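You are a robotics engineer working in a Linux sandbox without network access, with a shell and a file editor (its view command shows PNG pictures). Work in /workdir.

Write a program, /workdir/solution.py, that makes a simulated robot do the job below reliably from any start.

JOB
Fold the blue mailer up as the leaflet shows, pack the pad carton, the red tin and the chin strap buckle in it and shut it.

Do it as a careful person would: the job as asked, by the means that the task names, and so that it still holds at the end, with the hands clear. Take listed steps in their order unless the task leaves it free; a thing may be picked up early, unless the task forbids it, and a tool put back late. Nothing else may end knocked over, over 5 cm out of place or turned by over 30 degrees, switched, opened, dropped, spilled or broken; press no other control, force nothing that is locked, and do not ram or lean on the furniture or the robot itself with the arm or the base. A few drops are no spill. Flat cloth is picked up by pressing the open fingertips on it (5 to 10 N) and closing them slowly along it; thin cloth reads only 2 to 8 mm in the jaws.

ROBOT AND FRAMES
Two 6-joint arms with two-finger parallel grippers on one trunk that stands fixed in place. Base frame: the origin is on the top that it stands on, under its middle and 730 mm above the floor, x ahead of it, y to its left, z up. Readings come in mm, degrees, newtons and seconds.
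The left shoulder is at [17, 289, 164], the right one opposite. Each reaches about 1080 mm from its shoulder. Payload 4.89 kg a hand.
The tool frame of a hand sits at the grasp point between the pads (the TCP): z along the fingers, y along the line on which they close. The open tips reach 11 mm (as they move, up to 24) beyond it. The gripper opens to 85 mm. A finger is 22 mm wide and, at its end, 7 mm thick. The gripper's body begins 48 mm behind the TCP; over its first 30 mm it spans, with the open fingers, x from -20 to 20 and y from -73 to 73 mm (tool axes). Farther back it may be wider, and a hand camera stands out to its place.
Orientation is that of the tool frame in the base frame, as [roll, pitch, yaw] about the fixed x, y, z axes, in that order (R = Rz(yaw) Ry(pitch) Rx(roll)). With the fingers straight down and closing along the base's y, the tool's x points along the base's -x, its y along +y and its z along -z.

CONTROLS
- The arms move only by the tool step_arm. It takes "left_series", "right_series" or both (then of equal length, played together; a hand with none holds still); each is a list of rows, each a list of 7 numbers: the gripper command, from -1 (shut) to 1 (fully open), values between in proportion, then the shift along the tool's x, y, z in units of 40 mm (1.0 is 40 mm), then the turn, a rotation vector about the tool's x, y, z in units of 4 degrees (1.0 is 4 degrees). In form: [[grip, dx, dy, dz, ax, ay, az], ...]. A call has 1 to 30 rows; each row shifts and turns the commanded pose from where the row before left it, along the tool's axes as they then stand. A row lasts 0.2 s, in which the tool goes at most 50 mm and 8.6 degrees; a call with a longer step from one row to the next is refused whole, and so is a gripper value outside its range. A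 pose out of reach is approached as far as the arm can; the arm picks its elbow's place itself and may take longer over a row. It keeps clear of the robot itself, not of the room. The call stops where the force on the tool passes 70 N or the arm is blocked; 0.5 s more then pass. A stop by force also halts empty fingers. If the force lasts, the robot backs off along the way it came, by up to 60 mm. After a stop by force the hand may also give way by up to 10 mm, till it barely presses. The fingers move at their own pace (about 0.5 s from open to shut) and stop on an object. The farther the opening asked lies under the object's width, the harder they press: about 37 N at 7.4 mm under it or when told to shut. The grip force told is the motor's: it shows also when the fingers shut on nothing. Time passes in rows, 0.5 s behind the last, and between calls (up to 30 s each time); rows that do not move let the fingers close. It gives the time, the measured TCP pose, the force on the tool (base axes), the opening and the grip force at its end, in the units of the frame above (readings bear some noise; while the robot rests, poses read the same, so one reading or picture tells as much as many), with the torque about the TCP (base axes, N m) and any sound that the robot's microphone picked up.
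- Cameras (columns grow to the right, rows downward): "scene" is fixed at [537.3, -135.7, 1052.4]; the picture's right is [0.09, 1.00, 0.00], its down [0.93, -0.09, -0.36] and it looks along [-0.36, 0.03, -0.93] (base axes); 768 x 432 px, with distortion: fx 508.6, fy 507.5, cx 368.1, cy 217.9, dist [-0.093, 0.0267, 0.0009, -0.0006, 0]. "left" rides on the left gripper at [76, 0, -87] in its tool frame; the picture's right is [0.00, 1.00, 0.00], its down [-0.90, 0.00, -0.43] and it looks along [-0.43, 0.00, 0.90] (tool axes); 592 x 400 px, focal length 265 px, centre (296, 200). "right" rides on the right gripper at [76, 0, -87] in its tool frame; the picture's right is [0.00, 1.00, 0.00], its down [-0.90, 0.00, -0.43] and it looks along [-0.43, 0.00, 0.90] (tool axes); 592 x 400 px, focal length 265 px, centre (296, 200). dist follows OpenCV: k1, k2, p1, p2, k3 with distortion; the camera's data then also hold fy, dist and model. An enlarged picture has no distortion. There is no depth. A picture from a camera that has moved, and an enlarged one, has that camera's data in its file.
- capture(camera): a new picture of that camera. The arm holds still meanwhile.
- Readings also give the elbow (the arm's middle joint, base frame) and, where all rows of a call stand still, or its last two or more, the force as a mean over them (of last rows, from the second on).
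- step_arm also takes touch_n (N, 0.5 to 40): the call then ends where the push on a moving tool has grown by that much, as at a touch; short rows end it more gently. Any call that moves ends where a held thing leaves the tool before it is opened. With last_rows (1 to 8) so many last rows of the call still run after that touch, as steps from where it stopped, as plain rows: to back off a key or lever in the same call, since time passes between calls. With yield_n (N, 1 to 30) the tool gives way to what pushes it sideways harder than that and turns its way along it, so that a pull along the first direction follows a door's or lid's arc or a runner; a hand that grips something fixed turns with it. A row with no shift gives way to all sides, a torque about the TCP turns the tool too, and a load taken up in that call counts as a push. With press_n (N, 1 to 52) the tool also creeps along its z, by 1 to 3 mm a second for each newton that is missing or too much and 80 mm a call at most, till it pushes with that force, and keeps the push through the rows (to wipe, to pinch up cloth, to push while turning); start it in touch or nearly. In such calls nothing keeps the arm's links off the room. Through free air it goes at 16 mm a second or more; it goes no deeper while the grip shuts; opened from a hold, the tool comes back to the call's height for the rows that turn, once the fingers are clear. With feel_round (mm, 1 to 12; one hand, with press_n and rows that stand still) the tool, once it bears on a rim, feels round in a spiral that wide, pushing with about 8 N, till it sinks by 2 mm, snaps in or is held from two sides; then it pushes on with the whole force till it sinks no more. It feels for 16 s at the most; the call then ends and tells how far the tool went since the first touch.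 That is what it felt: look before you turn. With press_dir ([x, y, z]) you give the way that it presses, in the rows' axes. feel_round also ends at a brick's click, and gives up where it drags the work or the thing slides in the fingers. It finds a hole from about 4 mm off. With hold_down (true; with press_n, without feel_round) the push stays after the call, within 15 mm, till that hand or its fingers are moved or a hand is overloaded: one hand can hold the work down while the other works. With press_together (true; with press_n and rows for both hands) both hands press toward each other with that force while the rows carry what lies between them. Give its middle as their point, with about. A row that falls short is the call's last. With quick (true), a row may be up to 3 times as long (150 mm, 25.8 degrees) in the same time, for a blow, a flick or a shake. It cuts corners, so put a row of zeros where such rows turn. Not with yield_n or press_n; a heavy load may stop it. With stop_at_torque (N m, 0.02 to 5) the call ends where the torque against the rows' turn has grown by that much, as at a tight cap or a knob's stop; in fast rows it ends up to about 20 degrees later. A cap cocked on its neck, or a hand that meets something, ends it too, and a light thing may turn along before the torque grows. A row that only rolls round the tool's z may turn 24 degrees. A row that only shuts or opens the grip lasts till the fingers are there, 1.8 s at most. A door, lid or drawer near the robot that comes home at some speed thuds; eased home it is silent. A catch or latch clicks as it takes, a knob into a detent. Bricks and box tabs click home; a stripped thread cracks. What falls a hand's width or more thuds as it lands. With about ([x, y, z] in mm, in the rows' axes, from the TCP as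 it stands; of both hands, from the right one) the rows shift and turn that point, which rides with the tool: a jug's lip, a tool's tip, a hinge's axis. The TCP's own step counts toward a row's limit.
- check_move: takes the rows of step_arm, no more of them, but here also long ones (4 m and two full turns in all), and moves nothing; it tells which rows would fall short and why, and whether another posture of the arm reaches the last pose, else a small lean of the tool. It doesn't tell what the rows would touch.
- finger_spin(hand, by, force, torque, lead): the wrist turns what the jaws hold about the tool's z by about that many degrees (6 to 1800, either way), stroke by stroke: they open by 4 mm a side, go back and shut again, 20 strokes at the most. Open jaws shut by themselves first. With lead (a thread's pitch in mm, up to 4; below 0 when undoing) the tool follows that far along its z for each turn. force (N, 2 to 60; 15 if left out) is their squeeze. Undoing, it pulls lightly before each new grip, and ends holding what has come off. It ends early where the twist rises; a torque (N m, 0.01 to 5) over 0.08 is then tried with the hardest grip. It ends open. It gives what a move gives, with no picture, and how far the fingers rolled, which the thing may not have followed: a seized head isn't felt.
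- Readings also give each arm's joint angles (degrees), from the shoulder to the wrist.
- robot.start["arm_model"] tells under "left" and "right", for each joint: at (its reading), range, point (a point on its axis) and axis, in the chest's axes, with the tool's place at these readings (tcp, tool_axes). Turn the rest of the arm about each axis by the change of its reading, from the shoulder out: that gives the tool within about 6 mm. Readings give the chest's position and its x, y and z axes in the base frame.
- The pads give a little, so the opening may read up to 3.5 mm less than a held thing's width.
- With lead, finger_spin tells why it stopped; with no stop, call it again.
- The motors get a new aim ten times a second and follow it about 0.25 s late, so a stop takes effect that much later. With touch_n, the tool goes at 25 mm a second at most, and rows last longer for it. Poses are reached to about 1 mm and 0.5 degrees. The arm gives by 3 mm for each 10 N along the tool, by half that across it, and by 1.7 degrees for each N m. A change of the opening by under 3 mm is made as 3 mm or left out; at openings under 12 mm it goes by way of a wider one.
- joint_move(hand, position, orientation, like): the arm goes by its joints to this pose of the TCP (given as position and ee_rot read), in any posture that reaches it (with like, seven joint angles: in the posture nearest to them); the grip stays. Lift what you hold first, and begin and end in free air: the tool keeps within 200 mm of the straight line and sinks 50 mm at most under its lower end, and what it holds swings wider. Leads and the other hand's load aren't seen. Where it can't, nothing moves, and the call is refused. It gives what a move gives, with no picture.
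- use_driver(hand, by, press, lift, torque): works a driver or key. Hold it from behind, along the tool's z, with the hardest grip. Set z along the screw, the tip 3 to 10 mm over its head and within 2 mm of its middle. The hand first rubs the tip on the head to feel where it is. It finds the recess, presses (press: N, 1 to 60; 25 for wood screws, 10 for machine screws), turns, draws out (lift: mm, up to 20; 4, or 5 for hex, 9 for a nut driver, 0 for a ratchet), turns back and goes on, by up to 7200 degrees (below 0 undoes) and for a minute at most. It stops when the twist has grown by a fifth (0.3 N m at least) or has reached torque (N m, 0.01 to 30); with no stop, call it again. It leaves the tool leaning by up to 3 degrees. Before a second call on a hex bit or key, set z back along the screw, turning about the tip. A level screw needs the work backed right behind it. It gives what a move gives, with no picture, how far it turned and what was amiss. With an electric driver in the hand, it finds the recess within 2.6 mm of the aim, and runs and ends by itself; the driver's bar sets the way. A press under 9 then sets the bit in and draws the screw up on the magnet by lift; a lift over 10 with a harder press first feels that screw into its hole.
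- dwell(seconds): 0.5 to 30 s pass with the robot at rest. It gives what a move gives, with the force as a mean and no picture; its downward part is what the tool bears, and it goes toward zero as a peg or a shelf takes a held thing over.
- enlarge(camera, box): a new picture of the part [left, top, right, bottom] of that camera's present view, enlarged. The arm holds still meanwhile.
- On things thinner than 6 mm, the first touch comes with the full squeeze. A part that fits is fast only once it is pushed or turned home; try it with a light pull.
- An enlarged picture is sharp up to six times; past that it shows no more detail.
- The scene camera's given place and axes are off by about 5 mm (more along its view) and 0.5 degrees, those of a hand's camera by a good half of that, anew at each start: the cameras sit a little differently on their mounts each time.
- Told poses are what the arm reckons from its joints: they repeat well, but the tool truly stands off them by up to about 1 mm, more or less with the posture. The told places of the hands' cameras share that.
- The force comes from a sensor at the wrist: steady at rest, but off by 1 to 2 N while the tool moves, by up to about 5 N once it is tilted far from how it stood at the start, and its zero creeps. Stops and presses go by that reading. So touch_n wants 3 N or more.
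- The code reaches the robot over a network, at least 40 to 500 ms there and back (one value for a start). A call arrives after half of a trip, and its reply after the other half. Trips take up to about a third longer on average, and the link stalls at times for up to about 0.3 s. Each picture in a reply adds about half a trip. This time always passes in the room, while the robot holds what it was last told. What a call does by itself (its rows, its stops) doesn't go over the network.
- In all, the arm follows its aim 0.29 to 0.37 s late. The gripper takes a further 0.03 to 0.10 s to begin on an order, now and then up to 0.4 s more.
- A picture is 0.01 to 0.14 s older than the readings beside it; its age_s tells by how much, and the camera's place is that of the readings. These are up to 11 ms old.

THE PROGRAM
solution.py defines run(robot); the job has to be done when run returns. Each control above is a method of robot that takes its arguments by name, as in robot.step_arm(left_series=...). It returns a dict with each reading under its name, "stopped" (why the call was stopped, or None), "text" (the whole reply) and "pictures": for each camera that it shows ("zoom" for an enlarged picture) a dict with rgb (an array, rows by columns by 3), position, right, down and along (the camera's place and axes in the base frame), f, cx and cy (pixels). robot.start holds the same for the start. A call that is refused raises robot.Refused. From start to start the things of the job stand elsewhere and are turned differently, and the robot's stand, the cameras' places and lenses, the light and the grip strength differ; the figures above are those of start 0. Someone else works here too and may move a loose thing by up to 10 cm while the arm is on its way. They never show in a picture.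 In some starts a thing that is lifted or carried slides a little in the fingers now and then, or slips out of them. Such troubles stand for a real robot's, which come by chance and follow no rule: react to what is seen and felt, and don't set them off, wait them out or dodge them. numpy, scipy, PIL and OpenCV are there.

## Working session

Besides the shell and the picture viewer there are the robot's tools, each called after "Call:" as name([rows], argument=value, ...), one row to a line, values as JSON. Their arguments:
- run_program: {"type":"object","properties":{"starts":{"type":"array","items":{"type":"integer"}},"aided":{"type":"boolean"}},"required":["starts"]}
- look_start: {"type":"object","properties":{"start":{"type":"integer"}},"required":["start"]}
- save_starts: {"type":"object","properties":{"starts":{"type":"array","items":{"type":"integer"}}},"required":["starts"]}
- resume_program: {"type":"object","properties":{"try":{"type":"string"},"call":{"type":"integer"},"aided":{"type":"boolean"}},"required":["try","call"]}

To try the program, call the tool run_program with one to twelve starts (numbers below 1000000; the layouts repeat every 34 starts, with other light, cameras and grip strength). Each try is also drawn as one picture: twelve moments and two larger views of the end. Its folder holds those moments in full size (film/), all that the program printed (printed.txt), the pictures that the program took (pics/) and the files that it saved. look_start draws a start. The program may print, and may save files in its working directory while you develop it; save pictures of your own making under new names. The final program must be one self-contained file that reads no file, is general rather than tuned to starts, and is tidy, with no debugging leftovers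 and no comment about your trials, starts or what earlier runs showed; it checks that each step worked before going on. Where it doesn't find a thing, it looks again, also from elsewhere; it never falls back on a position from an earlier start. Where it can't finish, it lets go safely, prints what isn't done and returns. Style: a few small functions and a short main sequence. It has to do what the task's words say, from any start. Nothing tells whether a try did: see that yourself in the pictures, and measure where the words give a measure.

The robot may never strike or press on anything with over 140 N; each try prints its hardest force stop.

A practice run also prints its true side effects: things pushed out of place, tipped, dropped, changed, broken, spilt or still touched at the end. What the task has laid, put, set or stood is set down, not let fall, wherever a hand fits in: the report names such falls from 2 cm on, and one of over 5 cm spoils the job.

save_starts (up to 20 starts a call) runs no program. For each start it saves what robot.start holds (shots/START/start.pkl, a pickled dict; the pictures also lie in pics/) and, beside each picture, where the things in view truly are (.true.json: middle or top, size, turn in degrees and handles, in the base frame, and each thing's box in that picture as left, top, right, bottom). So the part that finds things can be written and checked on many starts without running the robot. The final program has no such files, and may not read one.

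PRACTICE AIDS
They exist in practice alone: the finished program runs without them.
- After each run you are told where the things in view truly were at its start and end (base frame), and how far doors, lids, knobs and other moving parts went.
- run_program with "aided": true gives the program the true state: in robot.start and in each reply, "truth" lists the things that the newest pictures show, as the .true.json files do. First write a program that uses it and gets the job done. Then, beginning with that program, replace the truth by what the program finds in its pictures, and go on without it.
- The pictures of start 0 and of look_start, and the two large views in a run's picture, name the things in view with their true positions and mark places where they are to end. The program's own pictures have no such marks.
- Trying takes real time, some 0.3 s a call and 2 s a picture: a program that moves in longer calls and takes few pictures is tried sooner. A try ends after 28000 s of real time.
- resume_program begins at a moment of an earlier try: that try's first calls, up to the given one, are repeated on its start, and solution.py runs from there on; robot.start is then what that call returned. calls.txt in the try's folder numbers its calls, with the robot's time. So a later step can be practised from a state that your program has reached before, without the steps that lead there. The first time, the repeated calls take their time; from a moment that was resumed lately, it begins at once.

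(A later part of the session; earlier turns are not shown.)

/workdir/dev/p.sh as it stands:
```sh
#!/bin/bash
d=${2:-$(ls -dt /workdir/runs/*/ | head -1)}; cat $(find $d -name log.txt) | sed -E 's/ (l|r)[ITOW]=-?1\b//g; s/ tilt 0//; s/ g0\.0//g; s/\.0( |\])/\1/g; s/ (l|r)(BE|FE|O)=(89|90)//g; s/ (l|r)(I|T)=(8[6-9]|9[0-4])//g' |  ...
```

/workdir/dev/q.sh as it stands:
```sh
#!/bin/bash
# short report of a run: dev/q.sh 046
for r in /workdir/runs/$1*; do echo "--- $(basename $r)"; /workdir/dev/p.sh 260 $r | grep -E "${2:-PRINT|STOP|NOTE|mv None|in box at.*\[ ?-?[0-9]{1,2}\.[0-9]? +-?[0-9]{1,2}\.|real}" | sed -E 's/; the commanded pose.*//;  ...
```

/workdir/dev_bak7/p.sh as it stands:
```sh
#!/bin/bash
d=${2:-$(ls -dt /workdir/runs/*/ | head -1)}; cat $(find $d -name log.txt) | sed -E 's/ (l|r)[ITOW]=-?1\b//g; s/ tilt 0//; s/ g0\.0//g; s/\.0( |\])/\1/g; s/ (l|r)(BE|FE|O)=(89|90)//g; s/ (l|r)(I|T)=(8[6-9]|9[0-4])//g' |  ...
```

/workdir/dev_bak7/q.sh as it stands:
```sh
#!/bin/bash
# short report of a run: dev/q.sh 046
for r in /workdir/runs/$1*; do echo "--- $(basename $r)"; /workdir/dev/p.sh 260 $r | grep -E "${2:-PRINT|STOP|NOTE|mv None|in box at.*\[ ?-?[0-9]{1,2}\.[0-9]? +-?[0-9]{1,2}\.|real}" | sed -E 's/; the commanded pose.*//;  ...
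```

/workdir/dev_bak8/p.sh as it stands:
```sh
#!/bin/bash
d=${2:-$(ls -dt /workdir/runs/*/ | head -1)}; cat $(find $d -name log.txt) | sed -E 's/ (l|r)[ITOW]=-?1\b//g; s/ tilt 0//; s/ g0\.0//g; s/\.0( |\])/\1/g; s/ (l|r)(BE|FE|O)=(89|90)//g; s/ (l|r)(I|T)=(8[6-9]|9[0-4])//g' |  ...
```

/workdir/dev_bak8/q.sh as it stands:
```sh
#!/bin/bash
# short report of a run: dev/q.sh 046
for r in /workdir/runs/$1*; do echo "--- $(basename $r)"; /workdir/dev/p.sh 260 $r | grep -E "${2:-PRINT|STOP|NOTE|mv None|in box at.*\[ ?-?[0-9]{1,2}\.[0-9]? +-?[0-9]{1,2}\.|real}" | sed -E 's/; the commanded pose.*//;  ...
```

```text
start 236: the program ran to its end; ended at 1171 s after 421 calls; force stops 0; side effects: none; picture: runs/066_start236/film.png
truly, at the start (base frame, mm): blue mailer middle [287.0, -54.0, 2.0], turned 97.0 degrees; pad carton middle [216.0, -365.0, 9.0], turned -136.0 degrees; blue mailer inside top [283.0, -55.0, 3.0], turned 97.0 degrees; red tin middle [156.0, 158.0, 9.0], turned -5.0 degrees; chin strap buckle middle [2.0, 209.0, 8.0], turned -143.0 degrees; blue mailer right front ear middle [358.0, 71.0, 2.0], turned to -0.0 degrees (shut 90.0, open 0.0); vice screw bar middle [430.0, 478.0, 216.0], turned to -0.0 degrees (shut 0.0, open 200.0); blue mailer front wall middle [374.0, -43.0, 2.0], turned to 0.0 degrees (shut 90.0, open 0.0); blue mailer left front ear middle [387.0, -157.0, 2.0], turned to -0.0 degrees (shut 90.0, open 0.0); blue mailer left inner wall middle [311.0, -247.0, 2.0], turned to 0.0 degrees (shut 90.0, open 0.0); blue mailer right outer wall middle [271.0, 70.0, 2.0], turned to -0.0 degrees (shut 90.0, open 0.0); blue mailer left wall top middle [307.0, -213.0, 2.0], turned to 0.0 degrees (shut 90.0, open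 0.0); blue mailer left outer wall middle [303.0, -178.0, 2.0], turned to -0.0 degrees (shut 90.0, open 0.0); vice jaw middle [430.0, 552.0, 240.0], slid to -0.0 (shut 0.0, open 80.0)
truly, at the end (base frame, mm): blue mailer middle [309.0, -51.0, 2.0], turned -76.0 degrees; pad carton middle [319.0, -103.0, 12.0], turned 14.0 degrees; blue mailer inside top [313.0, -50.0, 3.0], turned -76.0 degrees; red tin middle [320.0, 6.0, 12.0], turned -126.0 degrees; chin strap buckle middle [299.0, -42.0, 11.0], turned 13.0 degrees; vice screw bar middle [430.0, 478.0, 216.0], turned to -0.0 degrees (shut 0.0, open 200.0); vice jaw middle [430.0, 552.0, 240.0], slid to -0.0 (shut 0.0, open 80.0); blue mailer right wall top middle [331.0, -138.0, 65.0], turned to 85.1 degrees (shut 90.0, open 0.0); blue mailer right outer wall middle [332.0, -142.0, 33.0], turned to 89.6 degrees (shut 90.0, open 0.0); blue mailer right lid wing middle [330.0, -129.0, 39.0], turned to 92.0 degrees (shut 90.0, open 0.0); blue mailer right inner wall middle [330.0, -135.0, 34.0], turned to 94.2 degrees (shut 90.0, open 0.0); blue mailer right front ear middle [300.0, -146.0, 32.0], turned to 89.5 degrees (shut 90.0, open 0.0); blue mailer lid middle [310.0, -51.0, 62.0], turned to 91.4 degrees (shut 90.0, open 0.0); blue mailer back wall middle [364.0, -37.0, 33.0], turned to 90.9 degrees (shut 90.0, open 0.0); blue mailer left wall top middle [288.0, 37.0, 65.0], turned to 87.6 degrees (shut 90.0, open 0.0); blue mailer tuck flap middle [257.0, -63.0, 32.0], turned to 88.1 degrees (shut 90.0, open 0.0)
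truly, parts that move: blue mailer right front ear turns from 90 (shut) to 0 (open) degrees: -0 at the start, -25.9 to 145 on the way, 89.5 at the end; vice screw bar turns from 0 (shut) to 200 (open) degrees: -0 at the start, -0 to -0 on the way, -0 at the end; blue mailer front wall turns from 90 (shut) to 0 (open) degrees: 0 at the start, 0 to 145.8 on the way, 89.4 at the end; blue mailer left front ear turns from 90 (shut) to 0 (open) degrees: -0 at the start, -25.9 to 144.9 on the way, 89.5 at the end; blue mailer left inner wall turns from 90 (shut) to 0 (open) degrees: 0 at the start, 0 to 107.7 on the way, 91.7 at the end; blue mailer right outer wall turns from 90 (shut) to 0 (open) degrees: -0 at the start, -0 to 90.4 on the way, 89.6 at the end; blue mailer left wall top turns from 90 (shut) to 0 (open) degrees: 0 at the start, -0.8 to 99.5 on the way, 87.6 at the end; blue mailer left outer wall turns from 90 (shut) to 0 (open) degrees: -0 at the start, -0 to 90.4 on the way, 89.6 at the end
The mailer is folded, packed and shut.

start 242: the program ran to its end; ended at 958 s after 407 calls; force stops 0; side effects: none; picture: runs/066_start242/film.png
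truly, at the start (base frame, mm): blue mailer middle [232.0, 57.0, 2.0], turned 78.0 degrees; pad carton middle [59.0, -234.0, 9.0], turned -86.0 degrees; blue mailer inside top [228.0, 58.0, 3.0], turned 78.0 degrees; red tin middle [330.0, 318.0, 9.0], turned 106.0 degrees; chin strap buckle middle [129.0, 293.0, 8.0], turned -42.0 degrees; vice jaw middle [430.0, 553.0, 240.0], slid to -0.0 (shut 0.0, open 80.0); vice screw bar middle [430.0, 478.0, 216.0], turned to -0.0 degrees (shut 0.0, open 200.0); sanding block middle [760.0, 678.0, 185.0], turned -6.0 degrees; blue mailer front wall middle [318.0, 39.0, 2.0], turned to 0.0 degrees (shut 90.0, open 0.0); blue mailer right front ear middle [340.0, 152.0, 2.0], turned to -0.0 degrees (shut 90.0, open 0.0); masking tape middle [665.0, 838.0, 183.0], turned -90.0 degrees; blue mailer left front ear middle [293.0, -73.0, 2.0], turned to -0.0 degrees (shut 90.0, open 0.0); blue mailer right outer wall middle [258.0, 180.0, 2.0], turned to -0.0 degrees (shut 90.0, open 0.0); blue mailer right wall top middle [265.0, 214.0, 2.0], turned to 0.0 degrees (shut 90.0, open 0.0); blue mailer left outer wall middle [206.0, -65.0, 2.0], turned to -0.0 degrees (shut 90.0, open 0.0); left finishing bench drawer middle [721.0, 746.0, 48.0], slid to 0.0 (shut 0.0, open 415.0)
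truly, at the end (base frame, mm): blue mailer middle [308.0, -50.0, 2.0], turned -76.0 degrees; pad carton middle [320.0, -98.0, 12.0], turned 20.0 degrees; blue mailer inside top [312.0, -49.0, 3.0], turned -76.0 degrees; red tin middle [315.0, 9.0, 12.0], turned 59.0 degrees; chin strap buckle middle [298.0, -40.0, 11.0], turned 15.0 degrees; vice screw bar middle [430.0, 478.0, 216.0], turned to -0.0 degrees (shut 0.0, open 200.0); vice jaw middle [430.0, 553.0, 240.0], slid to -0.0 (shut 0.0, open 80.0); blue mailer right wall top middle [330.0, -138.0, 65.0], turned to 87.7 degrees (shut 90.0, open 0.0); blue mailer right outer wall middle [331.0, -141.0, 33.0], turned to 89.6 degrees (shut 90.0, open 0.0); blue mailer right lid wing middle [329.0, -130.0, 39.0], turned to 89.1 degrees (shut 90.0, open 0.0); blue mailer right inner wall middle [329.0, -134.0, 34.0], turned to 91.6 degrees (shut 90.0, open 0.0); blue mailer right front ear middle [299.0, -145.0, 32.0], turned to 89.5 degrees (shut 90.0, open 0.0); blue mailer lid middle [309.0, -50.0, 62.0], turned to 91.4 degrees (shut 90.0, open 0.0); blue mailer back wall middle [362.0, -37.0, 33.0], turned to 90.9 degrees (shut 90.0, open 0.0); blue mailer left wall top middle [286.0, 38.0, 65.0], turned to 87.4 degrees (shut 90.0, open 0.0); blue mailer tuck flap middle [256.0, -63.0, 32.0], turned to 88.1 degrees (shut 90.0, open 0.0)
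truly, parts that move: vice jaw slides from 0 (shut) to 80 (open) mm: -0 at the start, -0 to -0 on the way, -0 at the end; vice screw bar turns from 0 (shut) to 200 (open) degrees: -0 at the start, -0 to -0 on the way, -0 at the end; blue mailer front wall turns from 90 (shut) to 0 (open) degrees: 0 at the start, 0 to 146.4 on the way, 89.4 at the end; blue mailer right front ear turns from 90 (shut) to 0 (open) degrees: -0 at the start, -27.6 to 145.3 on the way, 89.5 at the end; blue mailer left front ear turns from 90 (shut) to 0 (open) degrees: -0 at the start, -27.6 to 144.2 on the way, 89.5 at the end; blue mailer right outer wall turns from 90 (shut) to 0 (open) degrees: -0 at the start, -0 to 90.4 on the way, 89.6 at the end; blue mailer right wall top turns from 90 (shut) to 0 (open) degrees: 0 at the start, 0 to 99.1 on the way, 87.7 at the end; blue mailer left outer wall turns from 90 (shut) to 0 (open) degrees: -0 at the start, -0.2 to 90.4 on the way, 89.6 at the end
Interrupted: the side wall has not creased
The mailer is folded, packed and shut.

start 255: the program ran to its end; ended at 1012 s after 420 calls; force stops 0; side effects: none; picture: runs/066_start255/film.png
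truly, at the start (base frame, mm): blue mailer middle [258.0, -18.0, 2.0], turned 94.0 degrees; pad carton middle [251.0, -311.0, 9.0], turned 13.0 degrees; blue mailer inside top [254.0, -19.0, 3.0], turned 94.0 degrees; red tin middle [336.0, 246.0, 9.0], turned 89.0 degrees; chin strap buckle middle [177.0, 287.0, 8.0], turned 32.0 degrees; vice screw bar middle [430.0, 478.0, 216.0], turned to -0.0 degrees (shut 0.0, open 200.0); vice jaw middle [430.0, 552.0, 240.0], slid to -0.0 (shut 0.0, open 80.0); blue mailer left front ear middle [353.0, -127.0, 2.0], turned to -0.0 degrees (shut 90.0, open 0.0); blue mailer front wall middle [346.0, -12.0, 2.0], turned to 0.0 degrees (shut 90.0, open 0.0); sanding block middle [760.0, 678.0, 185.0], turned -6.0 degrees; blue mailer left inner wall middle [272.0, -212.0, 2.0], turned to 0.0 degrees (shut 90.0, open 0.0); blue mailer left wall top middle [269.0, -178.0, 2.0], turned to 0.0 degrees (shut 90.0, open 0.0); blue mailer left outer wall middle [267.0, -143.0, 2.0], turned to -0.0 degrees (shut 90.0, open 0.0)
truly, at the end (base frame, mm): blue mailer middle [309.0, -49.0, 2.0], turned -76.0 degrees; pad carton middle [313.0, -103.0, 12.0], turned -167.0 degrees; blue mailer inside top [313.0, -48.0, 3.0], turned -76.0 degrees; red tin middle [316.0, 9.0, 12.0], turned -57.0 degrees; chin strap buckle middle [298.0, -40.0, 11.0], turned -166.0 degrees; vice screw bar middle [430.0, 478.0, 216.0], turned to -0.0 degrees (shut 0.0, open 200.0); blue mailer right wall top middle [331.0, -137.0, 65.0], turned to 87.4 degrees (shut 90.0, open 0.0); blue mailer right outer wall middle [332.0, -140.0, 33.0], turned to 89.6 degrees (shut 90.0, open 0.0); blue mailer right lid wing middle [330.0, -128.0, 39.0], turned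 to 91.5 degrees (shut 90.0, open 0.0); blue mailer right inner wall middle [330.0, -133.0, 34.0], turned to 91.9 degrees (shut 90.0, open 0.0); blue mailer right front ear middle [300.0, -145.0, 32.0], turned to 89.5 degrees (shut 90.0, open 0.0); blue mailer lid middle [309.0, -49.0, 62.0], turned to 91.4 degrees (shut 90.0, open 0.0); blue mailer back wall middle [363.0, -36.0, 33.0], turned to 90.9 degrees (shut 90.0, open 0.0); blue mailer left wall top middle [287.0, 38.0, 65.0], turned to 87.7 degrees (shut 90.0, open 0.0); blue mailer tuck flap middle [257.0, -63.0, 32.0], turned to 88.1 degrees (shut 90.0, open 0.0); blue mailer front wall middle [254.0, -63.0, 33.0], turned to 89.3 degrees (shut 90.0, open 0.0)
truly, parts that move: vice screw bar turns from 0 (shut) to 200 (open) degrees: -0 at the start, -0 to -0 on the way, -0 at the end; vice jaw slides from 0 (shut) to 80 (open) mm: -0 at the start, -0 to -0 on the way, -0 at the end; blue mailer left front ear turns from 90 (shut) to 0 (open) degrees: -0 at the start, -24.8 to 144.3 on the way, 89.5 at the end; blue mailer front wall turns from 90 (shut) to 0 (open) degrees: 0 at the start, 0 to 145.4 on the way, 89.3 at the end; blue mailer left inner wall turns from 90 (shut) to 0 (open) degrees: 0 at the start, 0 to 109.7 on the way, 91.7 at the end; blue mailer left wall top turns from 90 (shut) to 0 (open) degrees: 0 at the start, -0.8 to 99.5 on the way, 87.7 at the end; blue mailer left outer wall turns from 90 (shut) to 0 (open) degrees: -0 at the start, -0 to 90.4 on the way, 89.6 at the end; blue mailer right front ear turns from 90 (shut) to 0 (open) degrees: -0 at the start, -24.8 to 144.5 on the way, 89.5 at the end
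The mailer is folded, packed and shut.

start 269: the program ran to its end; ended at 967 s after 416 calls; force stops 0; side effects: none; picture: runs/066_start269/film.png
truly, at the start (base frame, mm): blue mailer middle [280.0, -154.0, 2.0], turned 71.0 degrees; blue mailer inside top [276.0, -152.0, 3.0], turned 71.0 degrees; red tin middle [316.0, 119.0, 9.0], turned 178.0 degrees; chin strap buckle middle [149.0, 129.0, 8.0], turned -116.0 degrees; blue mailer right front ear middle [400.0, -74.0, 2.0], turned to -0.0 degrees (shut 90.0, open 0.0); blue mailer right wall top middle [333.0, -3.0, 2.0], turned to 0.0 degrees (shut 90.0, open 0.0); blue mailer right inner wall middle [344.0, 30.0, 2.0], turned to 0.0 degrees (shut 90.0, open 0.0); blue mailer right outer wall middle [321.0, -36.0, 2.0], turned to -0.0 degrees (shut 90.0, open 0.0); blue mailer front wall middle [362.0, -183.0, 2.0], turned to 0.0 degrees (shut 90.0, open 0.0); blue mailer right back ear middle [236.0, -16.0, 2.0], turned to 0.0 degrees (shut 90.0, open 0.0); blue mailer left front ear middle [323.0, -291.0, 2.0], turned to -0.0 degrees (shut 90.0, open 0.0); blue mailer back wall middle [196.0, -124.0, 2.0], turned to -0.0 degrees (shut 90.0, open 0.0); blue mailer left inner wall middle [215.0, -337.0, 2.0], turned to 0.0 degrees (shut 90.0, open 0.0); blue mailer left wall top middle [227.0, -304.0, 2.0], turned to 0.0 degrees (shut 90.0, open 0.0); blue mailer right lid wing middle [150.0, 4.0, 2.0], turned to 0.0 degrees (shut 90.0, open 0.0); blue mailer left outer wall middle [238.0, -271.0, 2.0], turned to -0.0 degrees (shut 90.0, open 0.0)
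truly, at the end (base frame, mm): blue mailer middle [308.0, -50.0, 2.0], turned -76.0 degrees; pad carton middle [319.0, -101.0, 12.0], turned 18.0 degrees; blue mailer inside top [312.0, -49.0, 3.0], turned -76.0 degrees; red tin middle [314.0, 10.0, 12.0], turned 24.0 degrees; chin strap buckle middle [297.0, -41.0, 11.0], turned -165.0 degrees; blue mailer right wall top middle [330.0, -137.0, 65.0], turned to 86.8 degrees (shut 90.0, open 0.0); blue mailer right outer wall middle [331.0, -140.0, 33.0], turned to 89.6 degrees (shut 90.0, open 0.0); blue mailer right lid wing middle [329.0, -128.0, 39.0], turned to 91.7 degrees (shut 90.0, open 0.0); blue mailer right inner wall middle [329.0, -134.0, 34.0], turned to 92.5 degrees (shut 90.0, open 0.0); blue mailer right front ear middle [299.0, -145.0, 32.0], turned to 89.5 degrees (shut 90.0, open 0.0); blue mailer lid middle [309.0, -50.0, 62.0], turned to 91.4 degrees (shut 90.0, open 0.0); blue mailer back wall middle [363.0, -36.0, 33.0], turned to 90.9 degrees (shut 90.0, open 0.0); blue mailer left wall top middle [287.0, 38.0, 65.0], turned to 87.5 degrees (shut 90.0, open 0.0); blue mailer tuck flap middle [256.0, -63.0, 32.0], turned to 88.1 degrees (shut 90.0, open 0.0); blue mailer front wall middle [253.0, -63.0, 33.0], turned to 89.3 degrees (shut 90.0, open 0.0); blue mailer left outer wall middle [286.0, 41.0, 33.0], turned to 89.6 degrees (shut 90.0, open 0.0)
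truly, parts that move: blue mailer right front ear turns from 90 (shut) to 0 (open) degrees: -0 at the start, -27.2 to 144.1 on the way, 89.5 at the end; blue mailer right wall top turns from 90 (shut) to 0 (open) degrees: 0 at the start, 0 to 98.9 on the way, 86.8 at the end; blue mailer right inner wall turns from 90 (shut) to 0 (open) degrees: 0 at the start, 0 to 109.1 on the way, 92.5 at the end; blue mailer right outer wall turns from 90 (shut) to 0 (open) degrees: -0 at the start, -0 to 90.4 on the way, 89.6 at the end; blue mailer front wall turns from 90 (shut) to 0 (open) degrees: 0 at the start, 0 to 146.3 on the way, 89.3 at the end; blue mailer right back ear turns from 90 (shut) to 0 (open) degrees: 0 at the start, -40.9 to 146.9 on the way, 89.5 at the end; blue mailer left front ear turns from 90 (shut) to 0 (open) degrees: -0 at the start, -27.2 to 145.5 on the way, 89.5 at the end; blue mailer back wall turns from 90 (shut) to 0 (open) degrees: -0 at the start, -0.1 to 151.2 on the way, 90.9 at the end
The mailer is folded, packed and shut.

start 270: the program ran to its end; ended at 1022 s after 419 calls; force stops 0; side effects: none; picture: runs/066_start270/film.png
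truly, at the start (base frame, mm): blue mailer middle [287.0, -54.0, 2.0], turned 97.0 degrees; pad carton middle [216.0, -365.0, 9.0], turned -136.0 degrees; red tin middle [156.0, 158.0, 9.0], turned -5.0 degrees; vice screw bar middle [430.0, 478.0, 216.0], turned to -0.0 degrees (shut 0.0, open 200.0); blue mailer right front ear middle [358.0, 71.0, 2.0], turned to -0.0 degrees (shut 90.0, open 0.0); vice jaw middle [430.0, 552.0, 240.0], slid to -0.0 (shut 0.0, open 80.0); blue mailer front wall middle [374.0, -43.0, 2.0], turned to 0.0 degrees (shut 90.0, open 0.0); blue mailer right inner wall middle [262.0, 138.0, 2.0], turned to 0.0 degrees (shut 90.0, open 0.0); blue mailer right wall top middle [266.0, 104.0, 2.0], turned to 0.0 degrees (shut 90.0, open 0.0); blue mailer right outer wall middle [271.0, 70.0, 2.0], turned to -0.0 degrees (shut 90.0, open 0.0)
truly, at the end (base frame, mm): blue mailer middle [307.0, -49.0, 2.0], turned -76.0 degrees; pad carton middle [322.0, -98.0, 12.0], turned 19.0 degrees; blue mailer inside top [311.0, -48.0, 3.0], turned -76.0 degrees; red tin middle [314.0, 10.0, 12.0], turned -159.0 degrees; chin strap buckle middle [295.0, -40.0, 11.0], turned 15.0 degrees; vice screw bar middle [430.0, 478.0, 216.0], turned to -0.0 degrees (shut 0.0, open 200.0); vice jaw middle [430.0, 552.0, 240.0], slid to -0.0 (shut 0.0, open 80.0); blue mailer right wall top middle [329.0, -136.0, 65.0], turned to 88.5 degrees (shut 90.0, open 0.0); blue mailer right outer wall middle [330.0, -140.0, 33.0], turned to 89.6 degrees (shut 90.0, open 0.0); blue mailer right lid wing middle [328.0, -128.0, 39.0], turned to 89.1 degrees (shut 90.0, open 0.0); blue mailer right inner wall middle [328.0, -133.0, 34.0], turned to 90.8 degrees (shut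 90.0, open 0.0); blue mailer right front ear middle [298.0, -144.0, 32.0], turned to 89.5 degrees (shut 90.0, open 0.0); blue mailer lid middle [308.0, -49.0, 62.0], turned to 91.4 degrees (shut 90.0, open 0.0); blue mailer left wall top middle [285.0, 39.0, 65.0], turned to 89.6 degrees (shut 90.0, open 0.0); blue mailer back wall middle [362.0, -35.0, 33.0], turned to 90.9 degrees (shut 90.0, open 0.0); blue mailer tuck flap middle [255.0, -62.0, 32.0], turned to 88.2 degrees (shut 90.0, open 0.0)
truly, parts that move: vice screw bar turns from 0 (shut) to 200 (open) degrees: -0 at the start, -0 to -0 on the way, -0 at the end; blue mailer right front ear turns from 90 (shut) to 0 (open) degrees: -0 at the start, -25.8 to 143.4 on the way, 89.5 at the end; vice jaw slides from 0 (shut) to 80 (open) mm: -0 at the start, -0 to -0 on the way, -0 at the end; blue mailer front wall turns from 90 (shut) to 0 (open) degrees: 0 at the start, 0 to 145.8 on the way, 89.2 at the end; blue mailer right inner wall turns from 90 (shut) to 0 (open) degrees: 0 at the start, 0 to 99.7 on the way, 90.8 at the end; blue mailer right wall top turns from 90 (shut) to 0 (open) degrees: 0 at the start, 0 to 98.6 on the way, 88.5 at the end; blue mailer right outer wall turns from 90 (shut) to 0 (open) degrees: -0 at the start, -0 to 90.4 on the way, 89.6 at the end; blue mailer left inner wall turns from 90 (shut) to 0 (open) degrees: 0 at the start, 0 to 108.9 on the way, 89.8 at the end
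The mailer is folded, packed and shut.

start 260: the program ran to its end; ended at 1008 s after 431 calls; force stops 0; side effects: none; picture: runs/066_start260/film.png
truly, at the start (base frame, mm): blue mailer middle [198.0, -20.0, 2.0], turned 117.0 degrees; pad carton middle [247.0, -378.0, 9.0], turned -39.0 degrees; blue mailer inside top [194.0, -22.0, 3.0], turned 117.0 degrees; red tin middle [230.0, 256.0, 9.0], turned 10.0 degrees; chin strap buckle middle [132.0, 266.0, 8.0], turned -173.0 degrees; vice screw bar middle [380.0, 528.0, 216.0], turned to -0.0 degrees (shut 0.0, open 200.0); vice jaw middle [380.0, 602.0, 240.0], slid to -0.0 (shut 0.0, open 80.0); blue mailer left front ear middle [328.0, -82.0, 2.0], turned to -0.0 degrees (shut 90.0, open 0.0); blue mailer left inner wall middle [287.0, -193.0, 2.0], turned to 0.0 degrees (shut 90.0, open 0.0); blue mailer left wall top middle [272.0, -162.0, 2.0], turned to 0.0 degrees (shut 90.0, open 0.0)
truly, at the end (base frame, mm): blue mailer middle [258.0, -51.0, 2.0], turned -76.0 degrees; pad carton middle [267.0, -103.0, 12.0], turned -165.0 degrees; blue mailer inside top [262.0, -50.0, 3.0], turned -76.0 degrees; red tin middle [265.0, 9.0, 12.0], turned -177.0 degrees; chin strap buckle middle [248.0, -43.0, 11.0], turned 15.0 degrees; vice screw bar middle [380.0, 528.0, 216.0], turned to -0.0 degrees (shut 0.0, open 200.0); blue mailer right wall top middle [280.0, -139.0, 65.0], turned to 87.9 degrees (shut 90.0, open 0.0); vice jaw middle [380.0, 602.0, 240.0], slid to -0.0 (shut 0.0, open 80.0); blue mailer right outer wall middle [281.0, -142.0, 33.0], turned to 89.6 degrees (shut 90.0, open 0.0); blue mailer right lid wing middle [279.0, -130.0, 39.0], turned to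 91.5 degrees (shut 90.0, open 0.0); blue mailer right inner wall middle [279.0, -135.0, 34.0], turned to 91.4 degrees (shut 90.0, open 0.0); blue mailer right front ear middle [249.0, -147.0, 32.0], turned to 89.5 degrees (shut 90.0, open 0.0); blue mailer lid middle [259.0, -51.0, 62.0], turned to 91.4 degrees (shut 90.0, open 0.0); blue mailer back wall middle [313.0, -38.0, 33.0], turned to 90.9 degrees (shut 90.0, open 0.0); blue mailer left wall top middle [237.0, 36.0, 65.0], turned to 87.1 degrees (shut 90.0, open 0.0); blue mailer tuck flap middle [206.0, -64.0, 32.0], turned to 88.2 degrees (shut 90.0, open 0.0)
truly, parts that move: vice screw bar turns from 0 (shut) to 200 (open) degrees: -0 at the start, -0 to -0 on the way, -0 at the end; vice jaw slides from 0 (shut) to 80 (open) mm: -0 at the start, -0 to -0 on the way, -0 at the end; blue mailer left front ear turns from 90 (shut) to 0 (open) degrees: -0 at the start, -23.5 to 145.2 on the way, 89.5 at the end; blue mailer left inner wall turns from 90 (shut) to 0 (open) degrees: 0 at the start, 0 to 110.6 on the way, 92.3 at the end; blue mailer left wall top turns from 90 (shut) to 0 (open) degrees: 0 at the start, -0.7 to 99.4 on the way, 87.1 at the end; blue mailer right front ear turns from 90 (shut) to 0 (open) degrees: -0 at the start, -23.5 to 145.4 on the way, 89.5 at the end; blue mailer front wall turns from 90 (shut) to 0 (open) degrees: 0 at the start, 0 to 144.9 on the way, 89.3 at the end; blue mailer right outer wall turns from 90 (shut) to 0 (open) degrees: -0 at the start, -0 to 90.4 on the way, 89.6 at the end
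The mailer is folded, packed and shut.

start 261: the program ran to its end; ended at 1077 s after 407 calls; force stops 0; side effects: none; picture: runs/066_start261/film.png
truly, at the start (base frame, mm): blue mailer middle [224.0, -164.0, 2.0], turned 70.0 degrees; pad carton middle [318.0, -388.0, 9.0], turned -154.0 degrees; blue mailer inside top [220.0, -163.0, 3.0], turned 70.0 degrees; red tin middle [186.0, 114.0, 9.0], turned -8.0 degrees; chin strap buckle middle [305.0, 251.0, 8.0], turned 45.0 degrees; blue mailer left front ear middle [267.0, -301.0, 2.0], turned to -0.0 degrees (shut 90.0, open 0.0); blue mailer front wall middle [307.0, -193.0, 2.0], turned to 0.0 degrees (shut 90.0, open 0.0); blue mailer left inner wall middle [159.0, -347.0, 2.0], turned to 0.0 degrees (shut 90.0, open 0.0); blue mailer left wall top middle [171.0, -315.0, 2.0], turned to 0.0 degrees (shut 90.0, open 0.0); blue mailer left outer wall middle [182.0, -282.0, 2.0], turned to -0.0 degrees (shut 90.0, open 0.0); blue mailer right front ear middle [344.0, -85.0, 2.0], turned to -0.0 degrees (shut 90.0, open 0.0); blue mailer right inner wall middle [289.0, 19.0, 2.0], turned to 0.0 degrees (shut 90.0, open 0.0); blue mailer right wall top middle [278.0, -13.0, 2.0], turned to 0.0 degrees (shut 90.0, open 0.0); blue mailer left back ear middle [104.0, -243.0, 2.0], turned to 0.0 degrees (shut 90.0, open 0.0); blue mailer right outer wall middle [266.0, -46.0, 2.0], turned to -0.0 degrees (shut 90.0, open 0.0)
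truly, at the end (base frame, mm): blue mailer middle [309.0, -51.0, 2.0], turned -76.0 degrees; pad carton middle [319.0, -102.0, 12.0], turned 17.0 degrees; blue mailer inside top [312.0, -50.0, 3.0], turned -76.0 degrees; red tin middle [319.0, 10.0, 12.0], turned -180.0 degrees; chin strap buckle middle [299.0, -42.0, 11.0], turned -165.0 degrees; vice screw bar middle [430.0, 428.0, 216.0], turned to -0.0 degrees (shut 0.0, open 200.0); vice jaw middle [430.0, 502.0, 240.0], slid to -0.0 (shut 0.0, open 80.0); blue mailer right wall top middle [330.0, -139.0, 65.0], turned to 87.5 degrees (shut 90.0, open 0.0); blue mailer right outer wall middle [331.0, -142.0, 33.0], turned to 89.6 degrees (shut 90.0, open 0.0); blue mailer right lid wing middle [329.0, -130.0, 39.0], turned to 91.5 degrees (shut 90.0, open 0.0); blue mailer right inner wall middle [329.0, -135.0, 34.0], turned to 91.8 degrees (shut 90.0, open 0.0); blue mailer right front ear middle [299.0, -146.0, 32.0], turned to 89.5 degrees (shut 90.0, open 0.0); blue mailer lid middle [309.0, -51.0, 62.0], turned to 91.4 degrees (shut 90.0, open 0.0); blue mailer back wall middle [363.0, -38.0, 33.0], turned to 90.9 degrees (shut 90.0, open 0.0); blue mailer left wall top middle [287.0, 36.0, 65.0], turned to 88.2 degrees (shut 90.0, open 0.0); blue mailer tuck flap middle [256.0, -64.0, 32.0], turned to 88.2 degrees (shut 90.0, open 0.0)
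truly, parts that move: blue mailer left front ear turns from 90 (shut) to 0 (open) degrees: -0 at the start, -27.9 to 144.7 on the way, 89.5 at the end; blue mailer front wall turns from 90 (shut) to 0 (open) degrees: 0 at the start, 0 to 146.9 on the way, 89.2 at the end; blue mailer left inner wall turns from 90 (shut) to 0 (open) degrees: 0 at the start, 0 to 106.6 on the way, 91.1 at the end; blue mailer left wall top turns from 90 (shut) to 0 (open) degrees: 0 at the start, -0.7 to 99.5 on the way, 88.2 at the end; blue mailer left outer wall turns from 90 (shut) to 0 (open) degrees: -0 at the start, -0.1 to 90.4 on the way, 89.6 at the end; blue mailer right front ear turns from 90 (shut) to 0 (open) degrees: -0 at the start, -27.9 to 149.5 on the way, 89.5 at the end; blue mailer right inner wall turns from 90 (shut) to 0 (open) degrees: 0 at the start, 0 to 111.1 on the way, 91.8 at the end; blue mailer right wall top turns from 90 (shut) to 0 (open) degrees: 0 at the start, 0 to 98.7 on the way, 87.5 at the end
The mailer is folded, packed and shut.

start 271: the program ran to its end; ended at 1166 s after 464 calls; force stops 0; side effects: none; picture: runs/066_start271/film.png
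truly, at the start (base frame, mm): blue mailer middle [207.0, -77.0, 2.0], turned 126.0 degrees; pad carton middle [264.0, -371.0, 9.0], turned -43.0 degrees; blue mailer inside top [204.0, -80.0, 3.0], turned 126.0 degrees; red tin middle [204.0, 171.0, 9.0], turned -177.0 degrees; chin strap buckle middle [201.0, 266.0, 8.0], turned 75.0 degrees; vice screw bar middle [430.0, 428.0, 216.0], turned to -0.0 degrees (shut 0.0, open 200.0); blue mailer left inner wall middle [321.0, -235.0, 2.0], turned to 0.0 degrees (shut 90.0, open 0.0); vice jaw middle [430.0, 502.0, 240.0], slid to -0.0 (shut 0.0, open 80.0); blue mailer left wall top middle [301.0, -207.0, 2.0], turned to 0.0 degrees (shut 90.0, open 0.0); blue mailer left front ear middle [345.0, -120.0, 2.0], turned to -0.0 degrees (shut 90.0, open 0.0); blue mailer left outer wall middle [281.0, -179.0, 2.0], turned to -0.0 degrees (shut 90.0, open 0.0)
truly, at the end (base frame, mm): blue mailer middle [308.0, -53.0, 2.0], turned -76.0 degrees; pad carton middle [317.0, -105.0, 12.0], turned -163.0 degrees; blue mailer inside top [312.0, -52.0, 3.0], turned -76.0 degrees; red tin middle [321.0, 5.0, 12.0], turned -19.0 degrees; chin strap buckle middle [295.0, -43.0, 11.0], turned -167.0 degrees; vice screw bar middle [430.0, 428.0, 216.0], turned to -0.0 degrees (shut 0.0, open 200.0); vice jaw middle [430.0, 502.0, 240.0], slid to -0.0 (shut 0.0, open 80.0); blue mailer right wall top middle [330.0, -141.0, 65.0], turned to 87.6 degrees (shut 90.0, open 0.0); blue mailer right outer wall middle [331.0, -144.0, 33.0], turned to 89.6 degrees (shut 90.0, open 0.0); blue mailer right lid wing middle [329.0, -132.0, 39.0], turned to 91.6 degrees (shut 90.0, open 0.0); blue mailer right inner wall middle [329.0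, -137.0, 34.0], turned to 91.8 degrees (shut 90.0, open 0.0); blue mailer right front ear middle [299.0, -148.0, 32.0], turned to 89.5 degrees (shut 90.0, open 0.0); blue mailer lid middle [309.0, -53.0, 62.0], turned to 91.4 degrees (shut 90.0, open 0.0); blue mailer back wall middle [363.0, -39.0, 33.0], turned to 90.9 degrees (shut 90.0, open 0.0); blue mailer left wall top middle [287.0, 35.0, 65.0], turned to 88.8 degrees (shut 90.0, open 0.0); blue mailer tuck flap middle [256.0, -66.0, 32.0], turned to 88.1 degrees (shut 90.0, open 0.0)
truly, parts that move: vice screw bar turns from 0 (shut) to 200 (open) degrees: -0 at the start, -0 to -0 on the way, -0 at the end; blue mailer left inner wall turns from 90 (shut) to 0 (open) degrees: 0 at the start, 0 to 108.1 on the way, 90.6 at the end; vice jaw slides from 0 (shut) to 80 (open) mm: -0 at the start, -0 to -0 on the way, -0 at the end; blue mailer left wall top turns from 90 (shut) to 0 (open) degrees: 0 at the start, -0.8 to 99.5 on the way, 88.8 at the end; blue mailer left front ear turns from 90 (shut) to 0 (open) degrees: -0 at the start, -23.8 to 144 on the way, 89.5 at the end; blue mailer left outer wall turns from 90 (shut) to 0 (open) degrees: -0 at the start, -0 to 90.4 on the way, 89.6 at the end; blue mailer right front ear turns from 90 (shut) to 0 (open) degrees: -0 at the start, -23.8 to 146 on the way, 89.5 at the end; blue mailer front wall turns from 90 (shut) to 0 (open) degrees: 0 at the start, 0 to 145.1 on the way, 89.4 at the end
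The mailer is folded, packed and shut.

start 240: the program ran to its end; ended at 990 s after 435 calls; force stops 0; side effects: none; picture: runs/066_start240/film.png
truly, at the start (base frame, mm): blue mailer middle [228.0, -16.0, 2.0], turned 87.0 degrees; pad carton middle [262.0, -329.0, 9.0], turned -100.0 degrees; blue mailer inside top [224.0, -16.0, 3.0], turned 87.0 degrees; red tin middle [214.0, 319.0, 9.0], turned 8.0 degrees; chin strap buckle middle [90.0, 266.0, 8.0], turned 80.0 degrees; vice screw bar middle [430.0, 478.0, 216.0], turned to -0.0 degrees (shut 0.0, open 200.0); blue mailer left front ear middle [309.0, -135.0, 2.0], turned to -0.0 degrees (shut 90.0, open 0.0); blue mailer front wall middle [315.0, -20.0, 2.0], turned to 0.0 degrees (shut 90.0, open 0.0); blue mailer left outer wall middle [222.0, -141.0, 2.0], turned to -0.0 degrees (shut 90.0, open 0.0); blue mailer right front ear middle [319.0, 95.0, 2.0], turned to -0.0 degrees (shut 90.0, open 0.0); blue mailer left wall top middle [221.0, -176.0, 2.0], turned to 0.0 degrees (shut 90.0, open 0.0); blue mailer left inner wall middle [219.0, -210.0, 2.0], turned to 0.0 degrees (shut 90.0, open 0.0); blue mailer right inner wall middle [236.0, 178.0, 2.0], turned to 0.0 degrees (shut 90.0, open 0.0); sanding block middle [760.0, 678.0, 185.0], turned -6.0 degrees; blue mailer right wall top middle [235.0, 144.0, 2.0], turned to 0.0 degrees (shut 90.0, open 0.0)
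truly, at the end (base frame, mm): blue mailer middle [309.0, -51.0, 2.0], turned -76.0 degrees; pad carton middle [323.0, -101.0, 12.0], turned 20.0 degrees; blue mailer inside top [313.0, -51.0, 3.0], turned -76.0 degrees; red tin middle [316.0, 9.0, 12.0], turned -124.0 degrees; chin strap buckle middle [295.0, -41.0, 11.0], turned -165.0 degrees; blue mailer right wall top middle [330.0, -139.0, 65.0], turned to 90.2 degrees (shut 90.0, open 0.0); blue mailer right outer wall middle [331.0, -142.0, 33.0], turned to 89.6 degrees (shut 90.0, open 0.0); blue mailer right lid wing middle [329.0, -130.0, 39.0], turned to 91.0 degrees (shut 90.0, open 0.0); blue mailer right inner wall middle [329.0, -135.0, 34.0], turned to 89.1 degrees (shut 90.0, open 0.0); blue mailer right front ear middle [299.0, -147.0, 32.0], turned to 89.5 degrees (shut 90.0, open 0.0); blue mailer lid middle [309.0, -51.0, 62.0], turned to 91.4 degrees (shut 90.0, open 0.0); blue mailer back wall middle [363.0, -38.0, 33.0], turned to 90.9 degrees (shut 90.0, open 0.0); blue mailer left wall top middle [287.0, 36.0, 65.0], turned to 87.8 degrees (shut 90.0, open 0.0); blue mailer tuck flap middle [257.0, -64.0, 32.0], turned to 88.1 degrees (shut 90.0, open 0.0); blue mailer front wall middle [254.0, -65.0, 33.0], turned to 89.3 degrees (shut 90.0, open 0.0); blue mailer left outer wall middle [286.0, 39.0, 33.0], turned to 89.6 degrees (shut 90.0, open 0.0)
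truly, parts that move: vice screw bar turns from 0 (shut) to 200 (open) degrees: -0 at the start, -0 to -0 on the way, -0 at the end; blue mailer left front ear turns from 90 (shut) to 0 (open) degrees: -0 at the start, -26 to 145.4 on the way, 89.5 at the end; blue mailer front wall turns from 90 (shut) to 0 (open) degrees: 0 at the start, 0 to 145.8 on the way, 89.3 at the end; blue mailer left outer wall turns from 90 (shut) to 0 (open) degrees: -0 at the start, -0 to 90.4 on the way, 89.6 at the end; blue mailer right front ear turns from 90 (shut) to 0 (open) degrees: -0 at the start, -26 to 146 on the way, 89.5 at the end; blue mailer left wall top turns from 90 (shut) to 0 (open) degrees: 0 at the start, -0.7 to 99.4 on the way, 87.8 at the end; blue mailer left inner wall turns from 90 (shut) to 0 (open) degrees: 0 at the start, 0 to 108.3 on the way, 91.5 at the end; blue mailer right inner wall turns from 90 (shut) to 0 (open) degrees: 0 at the start, 0 to 102.7 on the way, 89.1 at the end
The mailer is folded, packed and shut.
```

```bash
cd /workdir; dev/q.sh 066 "PRINT|STOP.*(limit|block)|NOTE|mv None|outer seen|tilted back" 150 | grep -v "PRINT The mailer"; dev/p.sh 200 runs/066_start242 | grep -B8 -A12 "not creased"
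```

```text
--- 066_start208
  outer seen 27.89841974003885 True
  outer seen 22.52821733666095 True
--- 066_start221
  outer seen 28.130748332058392 True
  outer seen 29.00101000757687 True
--- 066_start235
  outer seen 27.90025965405492 True
  outer seen 26.920837731777137 True
--- 066_start236
  outer seen 28.095613826224383 True
  outer seen 28.967560156345773 True
--- 066_start240
  outer seen 26.90020064158828 True
  outer seen 26.99450696177875 True
--- 066_start242
  outer seen 9.984095862308504 False
PRINT Interrupted: the side wall has not creased
  outer seen 27.79254689786034 True
  outer seen 28.378402140091225 True
--- 066_start255
  outer seen 28.490063562973777 True
  outer seen 28.76480272968013 True
--- 066_start260
  outer seen 28.003080476169725 True
  outer seen 26.597858509406056 True
--- 066_start261
  outer seen 27.752054889528594 True
  outer seen 27.8799523479712 True
--- 066_start269
  outer seen 27.438016016092824 True
  outer seen 25.55809165540667 True
--- 066_start270
  outer seen 28.203609943168992 True
  outer seen 29.262771695172454 True
--- 066_start271
  outer seen 28.02006973778295 True
  outer seen 29.000386039986402 True
== rolling the right wall in
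#142 gripped t=357 l[-27.5 -58.5 34.4] F[-0.1 -0.3 0.1] g2.9 | M[323 -64 2] -72 B=78 F=85 lBE=84 lFE=84 rBE=85 rFE=85
  MOVED 143 blue mailer [323.0, -64.0, 2] -72 -> [324.0, -69.0, 76] -74 39
  MOVED 145 blue mailer [324.0, -69.0, 76] -74 -> [325.0, -73.0, 26] -74 12
  MOVED 146 blue mailer [325.0, -73.0, 26] -74 -> [325.0, -67.0, 3] -73 1
#146 tilted back t=371 l[-26.4 -58.3 39.7] F[4.5 0.4 11.2] g3.2 | M[325 -67 3] -73 tilt 1 B=76 F=85 lBE=84 lFE=84 lO=2 rBE=84 rFE=84
#149 LOOK r t=375 mv 4.1 0.64/249 err [-0.2 0.6] 0.6 | M[325 -67 2] -73 B=76 F=85 lBE=84 lFE=84 rBE=84 rFE=84
  outer seen 9.984095862308504 False
PRINT Interrupted: the side wall has not creased
#155 CHECK r t=387 mv 0.8 0.78/171 err [-0.8 0.8] 0.5 front=86:40/42 back=76:54/56 o=90:0/19 | M[325 -67 2] -73 B=76 F=85 rBE=84 rFE=84 rO=10
#157 CHECK r t=388 mv 0.3 0.82/196 err [-0.4 0.5] 0.6 front=85:41/45 back=76:73/79 o=90:0/18 | M[325 -67 2] -73 B=76 F=85 rBE=84 rFE=84 rO=10
#159 LOOK r t=390 mv 0.3 0.81/248 err [-0.2 0.5] 0.6 | M[325 -67 2] -73 B=76 F=85 rBE=84 rFE=84 rO=10
#164 gripped t=401 l[-27.4 -58.5 34.4] F[-0.1 -0.5 -0.1] g2.9 | M[325 -67 2] -72 B=76 F=86 lBE=84 lFE=84 rBE=84 rFE=84
  MOVED 165 blue mailer [325.0, -67.0, 2] -72 -> [322.0, -56.0, 89] -72 62
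  MOVED 167 blue mailer [322.0, -56.0, 89] -72 -> [321.0, -55.0, 28] -72 15
  MOVED 168 blue mailer [321.0, -55.0, 28] -72 -> [325.0, -66.0, 2] -72 1
#168 tilted back t=415 l[-28.2 -58.4 35.4] F[0.2 -0.3 0] g2.9 | M[325 -66 2] -72 tilt 1 B=78 F=85 lBE=84 lFE=84 rBE=84 rFE=84 rO=28
#171 LOOK r t=419 mv 1.2 0.66/261 err [0 -0.1] -0.1 | M[325 -66 2] -72 B=78 F=86 lBE=84 lFE=84 rBE=84 rFE=84
  outer seen 27.79254689786034 True
174 t=427 [128 65.4 128.8] F [-0.1 0.7 -0.3] g 0 B=90.4 lid=1.7 rW=2.3
#178 LOOK r t=433 mv 0.6 0.69/286 err [-0.9 0.6] -0.2 | M[326 -67 2] -72 B=90 F=86 lBE=84 lFE=84 lid=1 rFE=84
```

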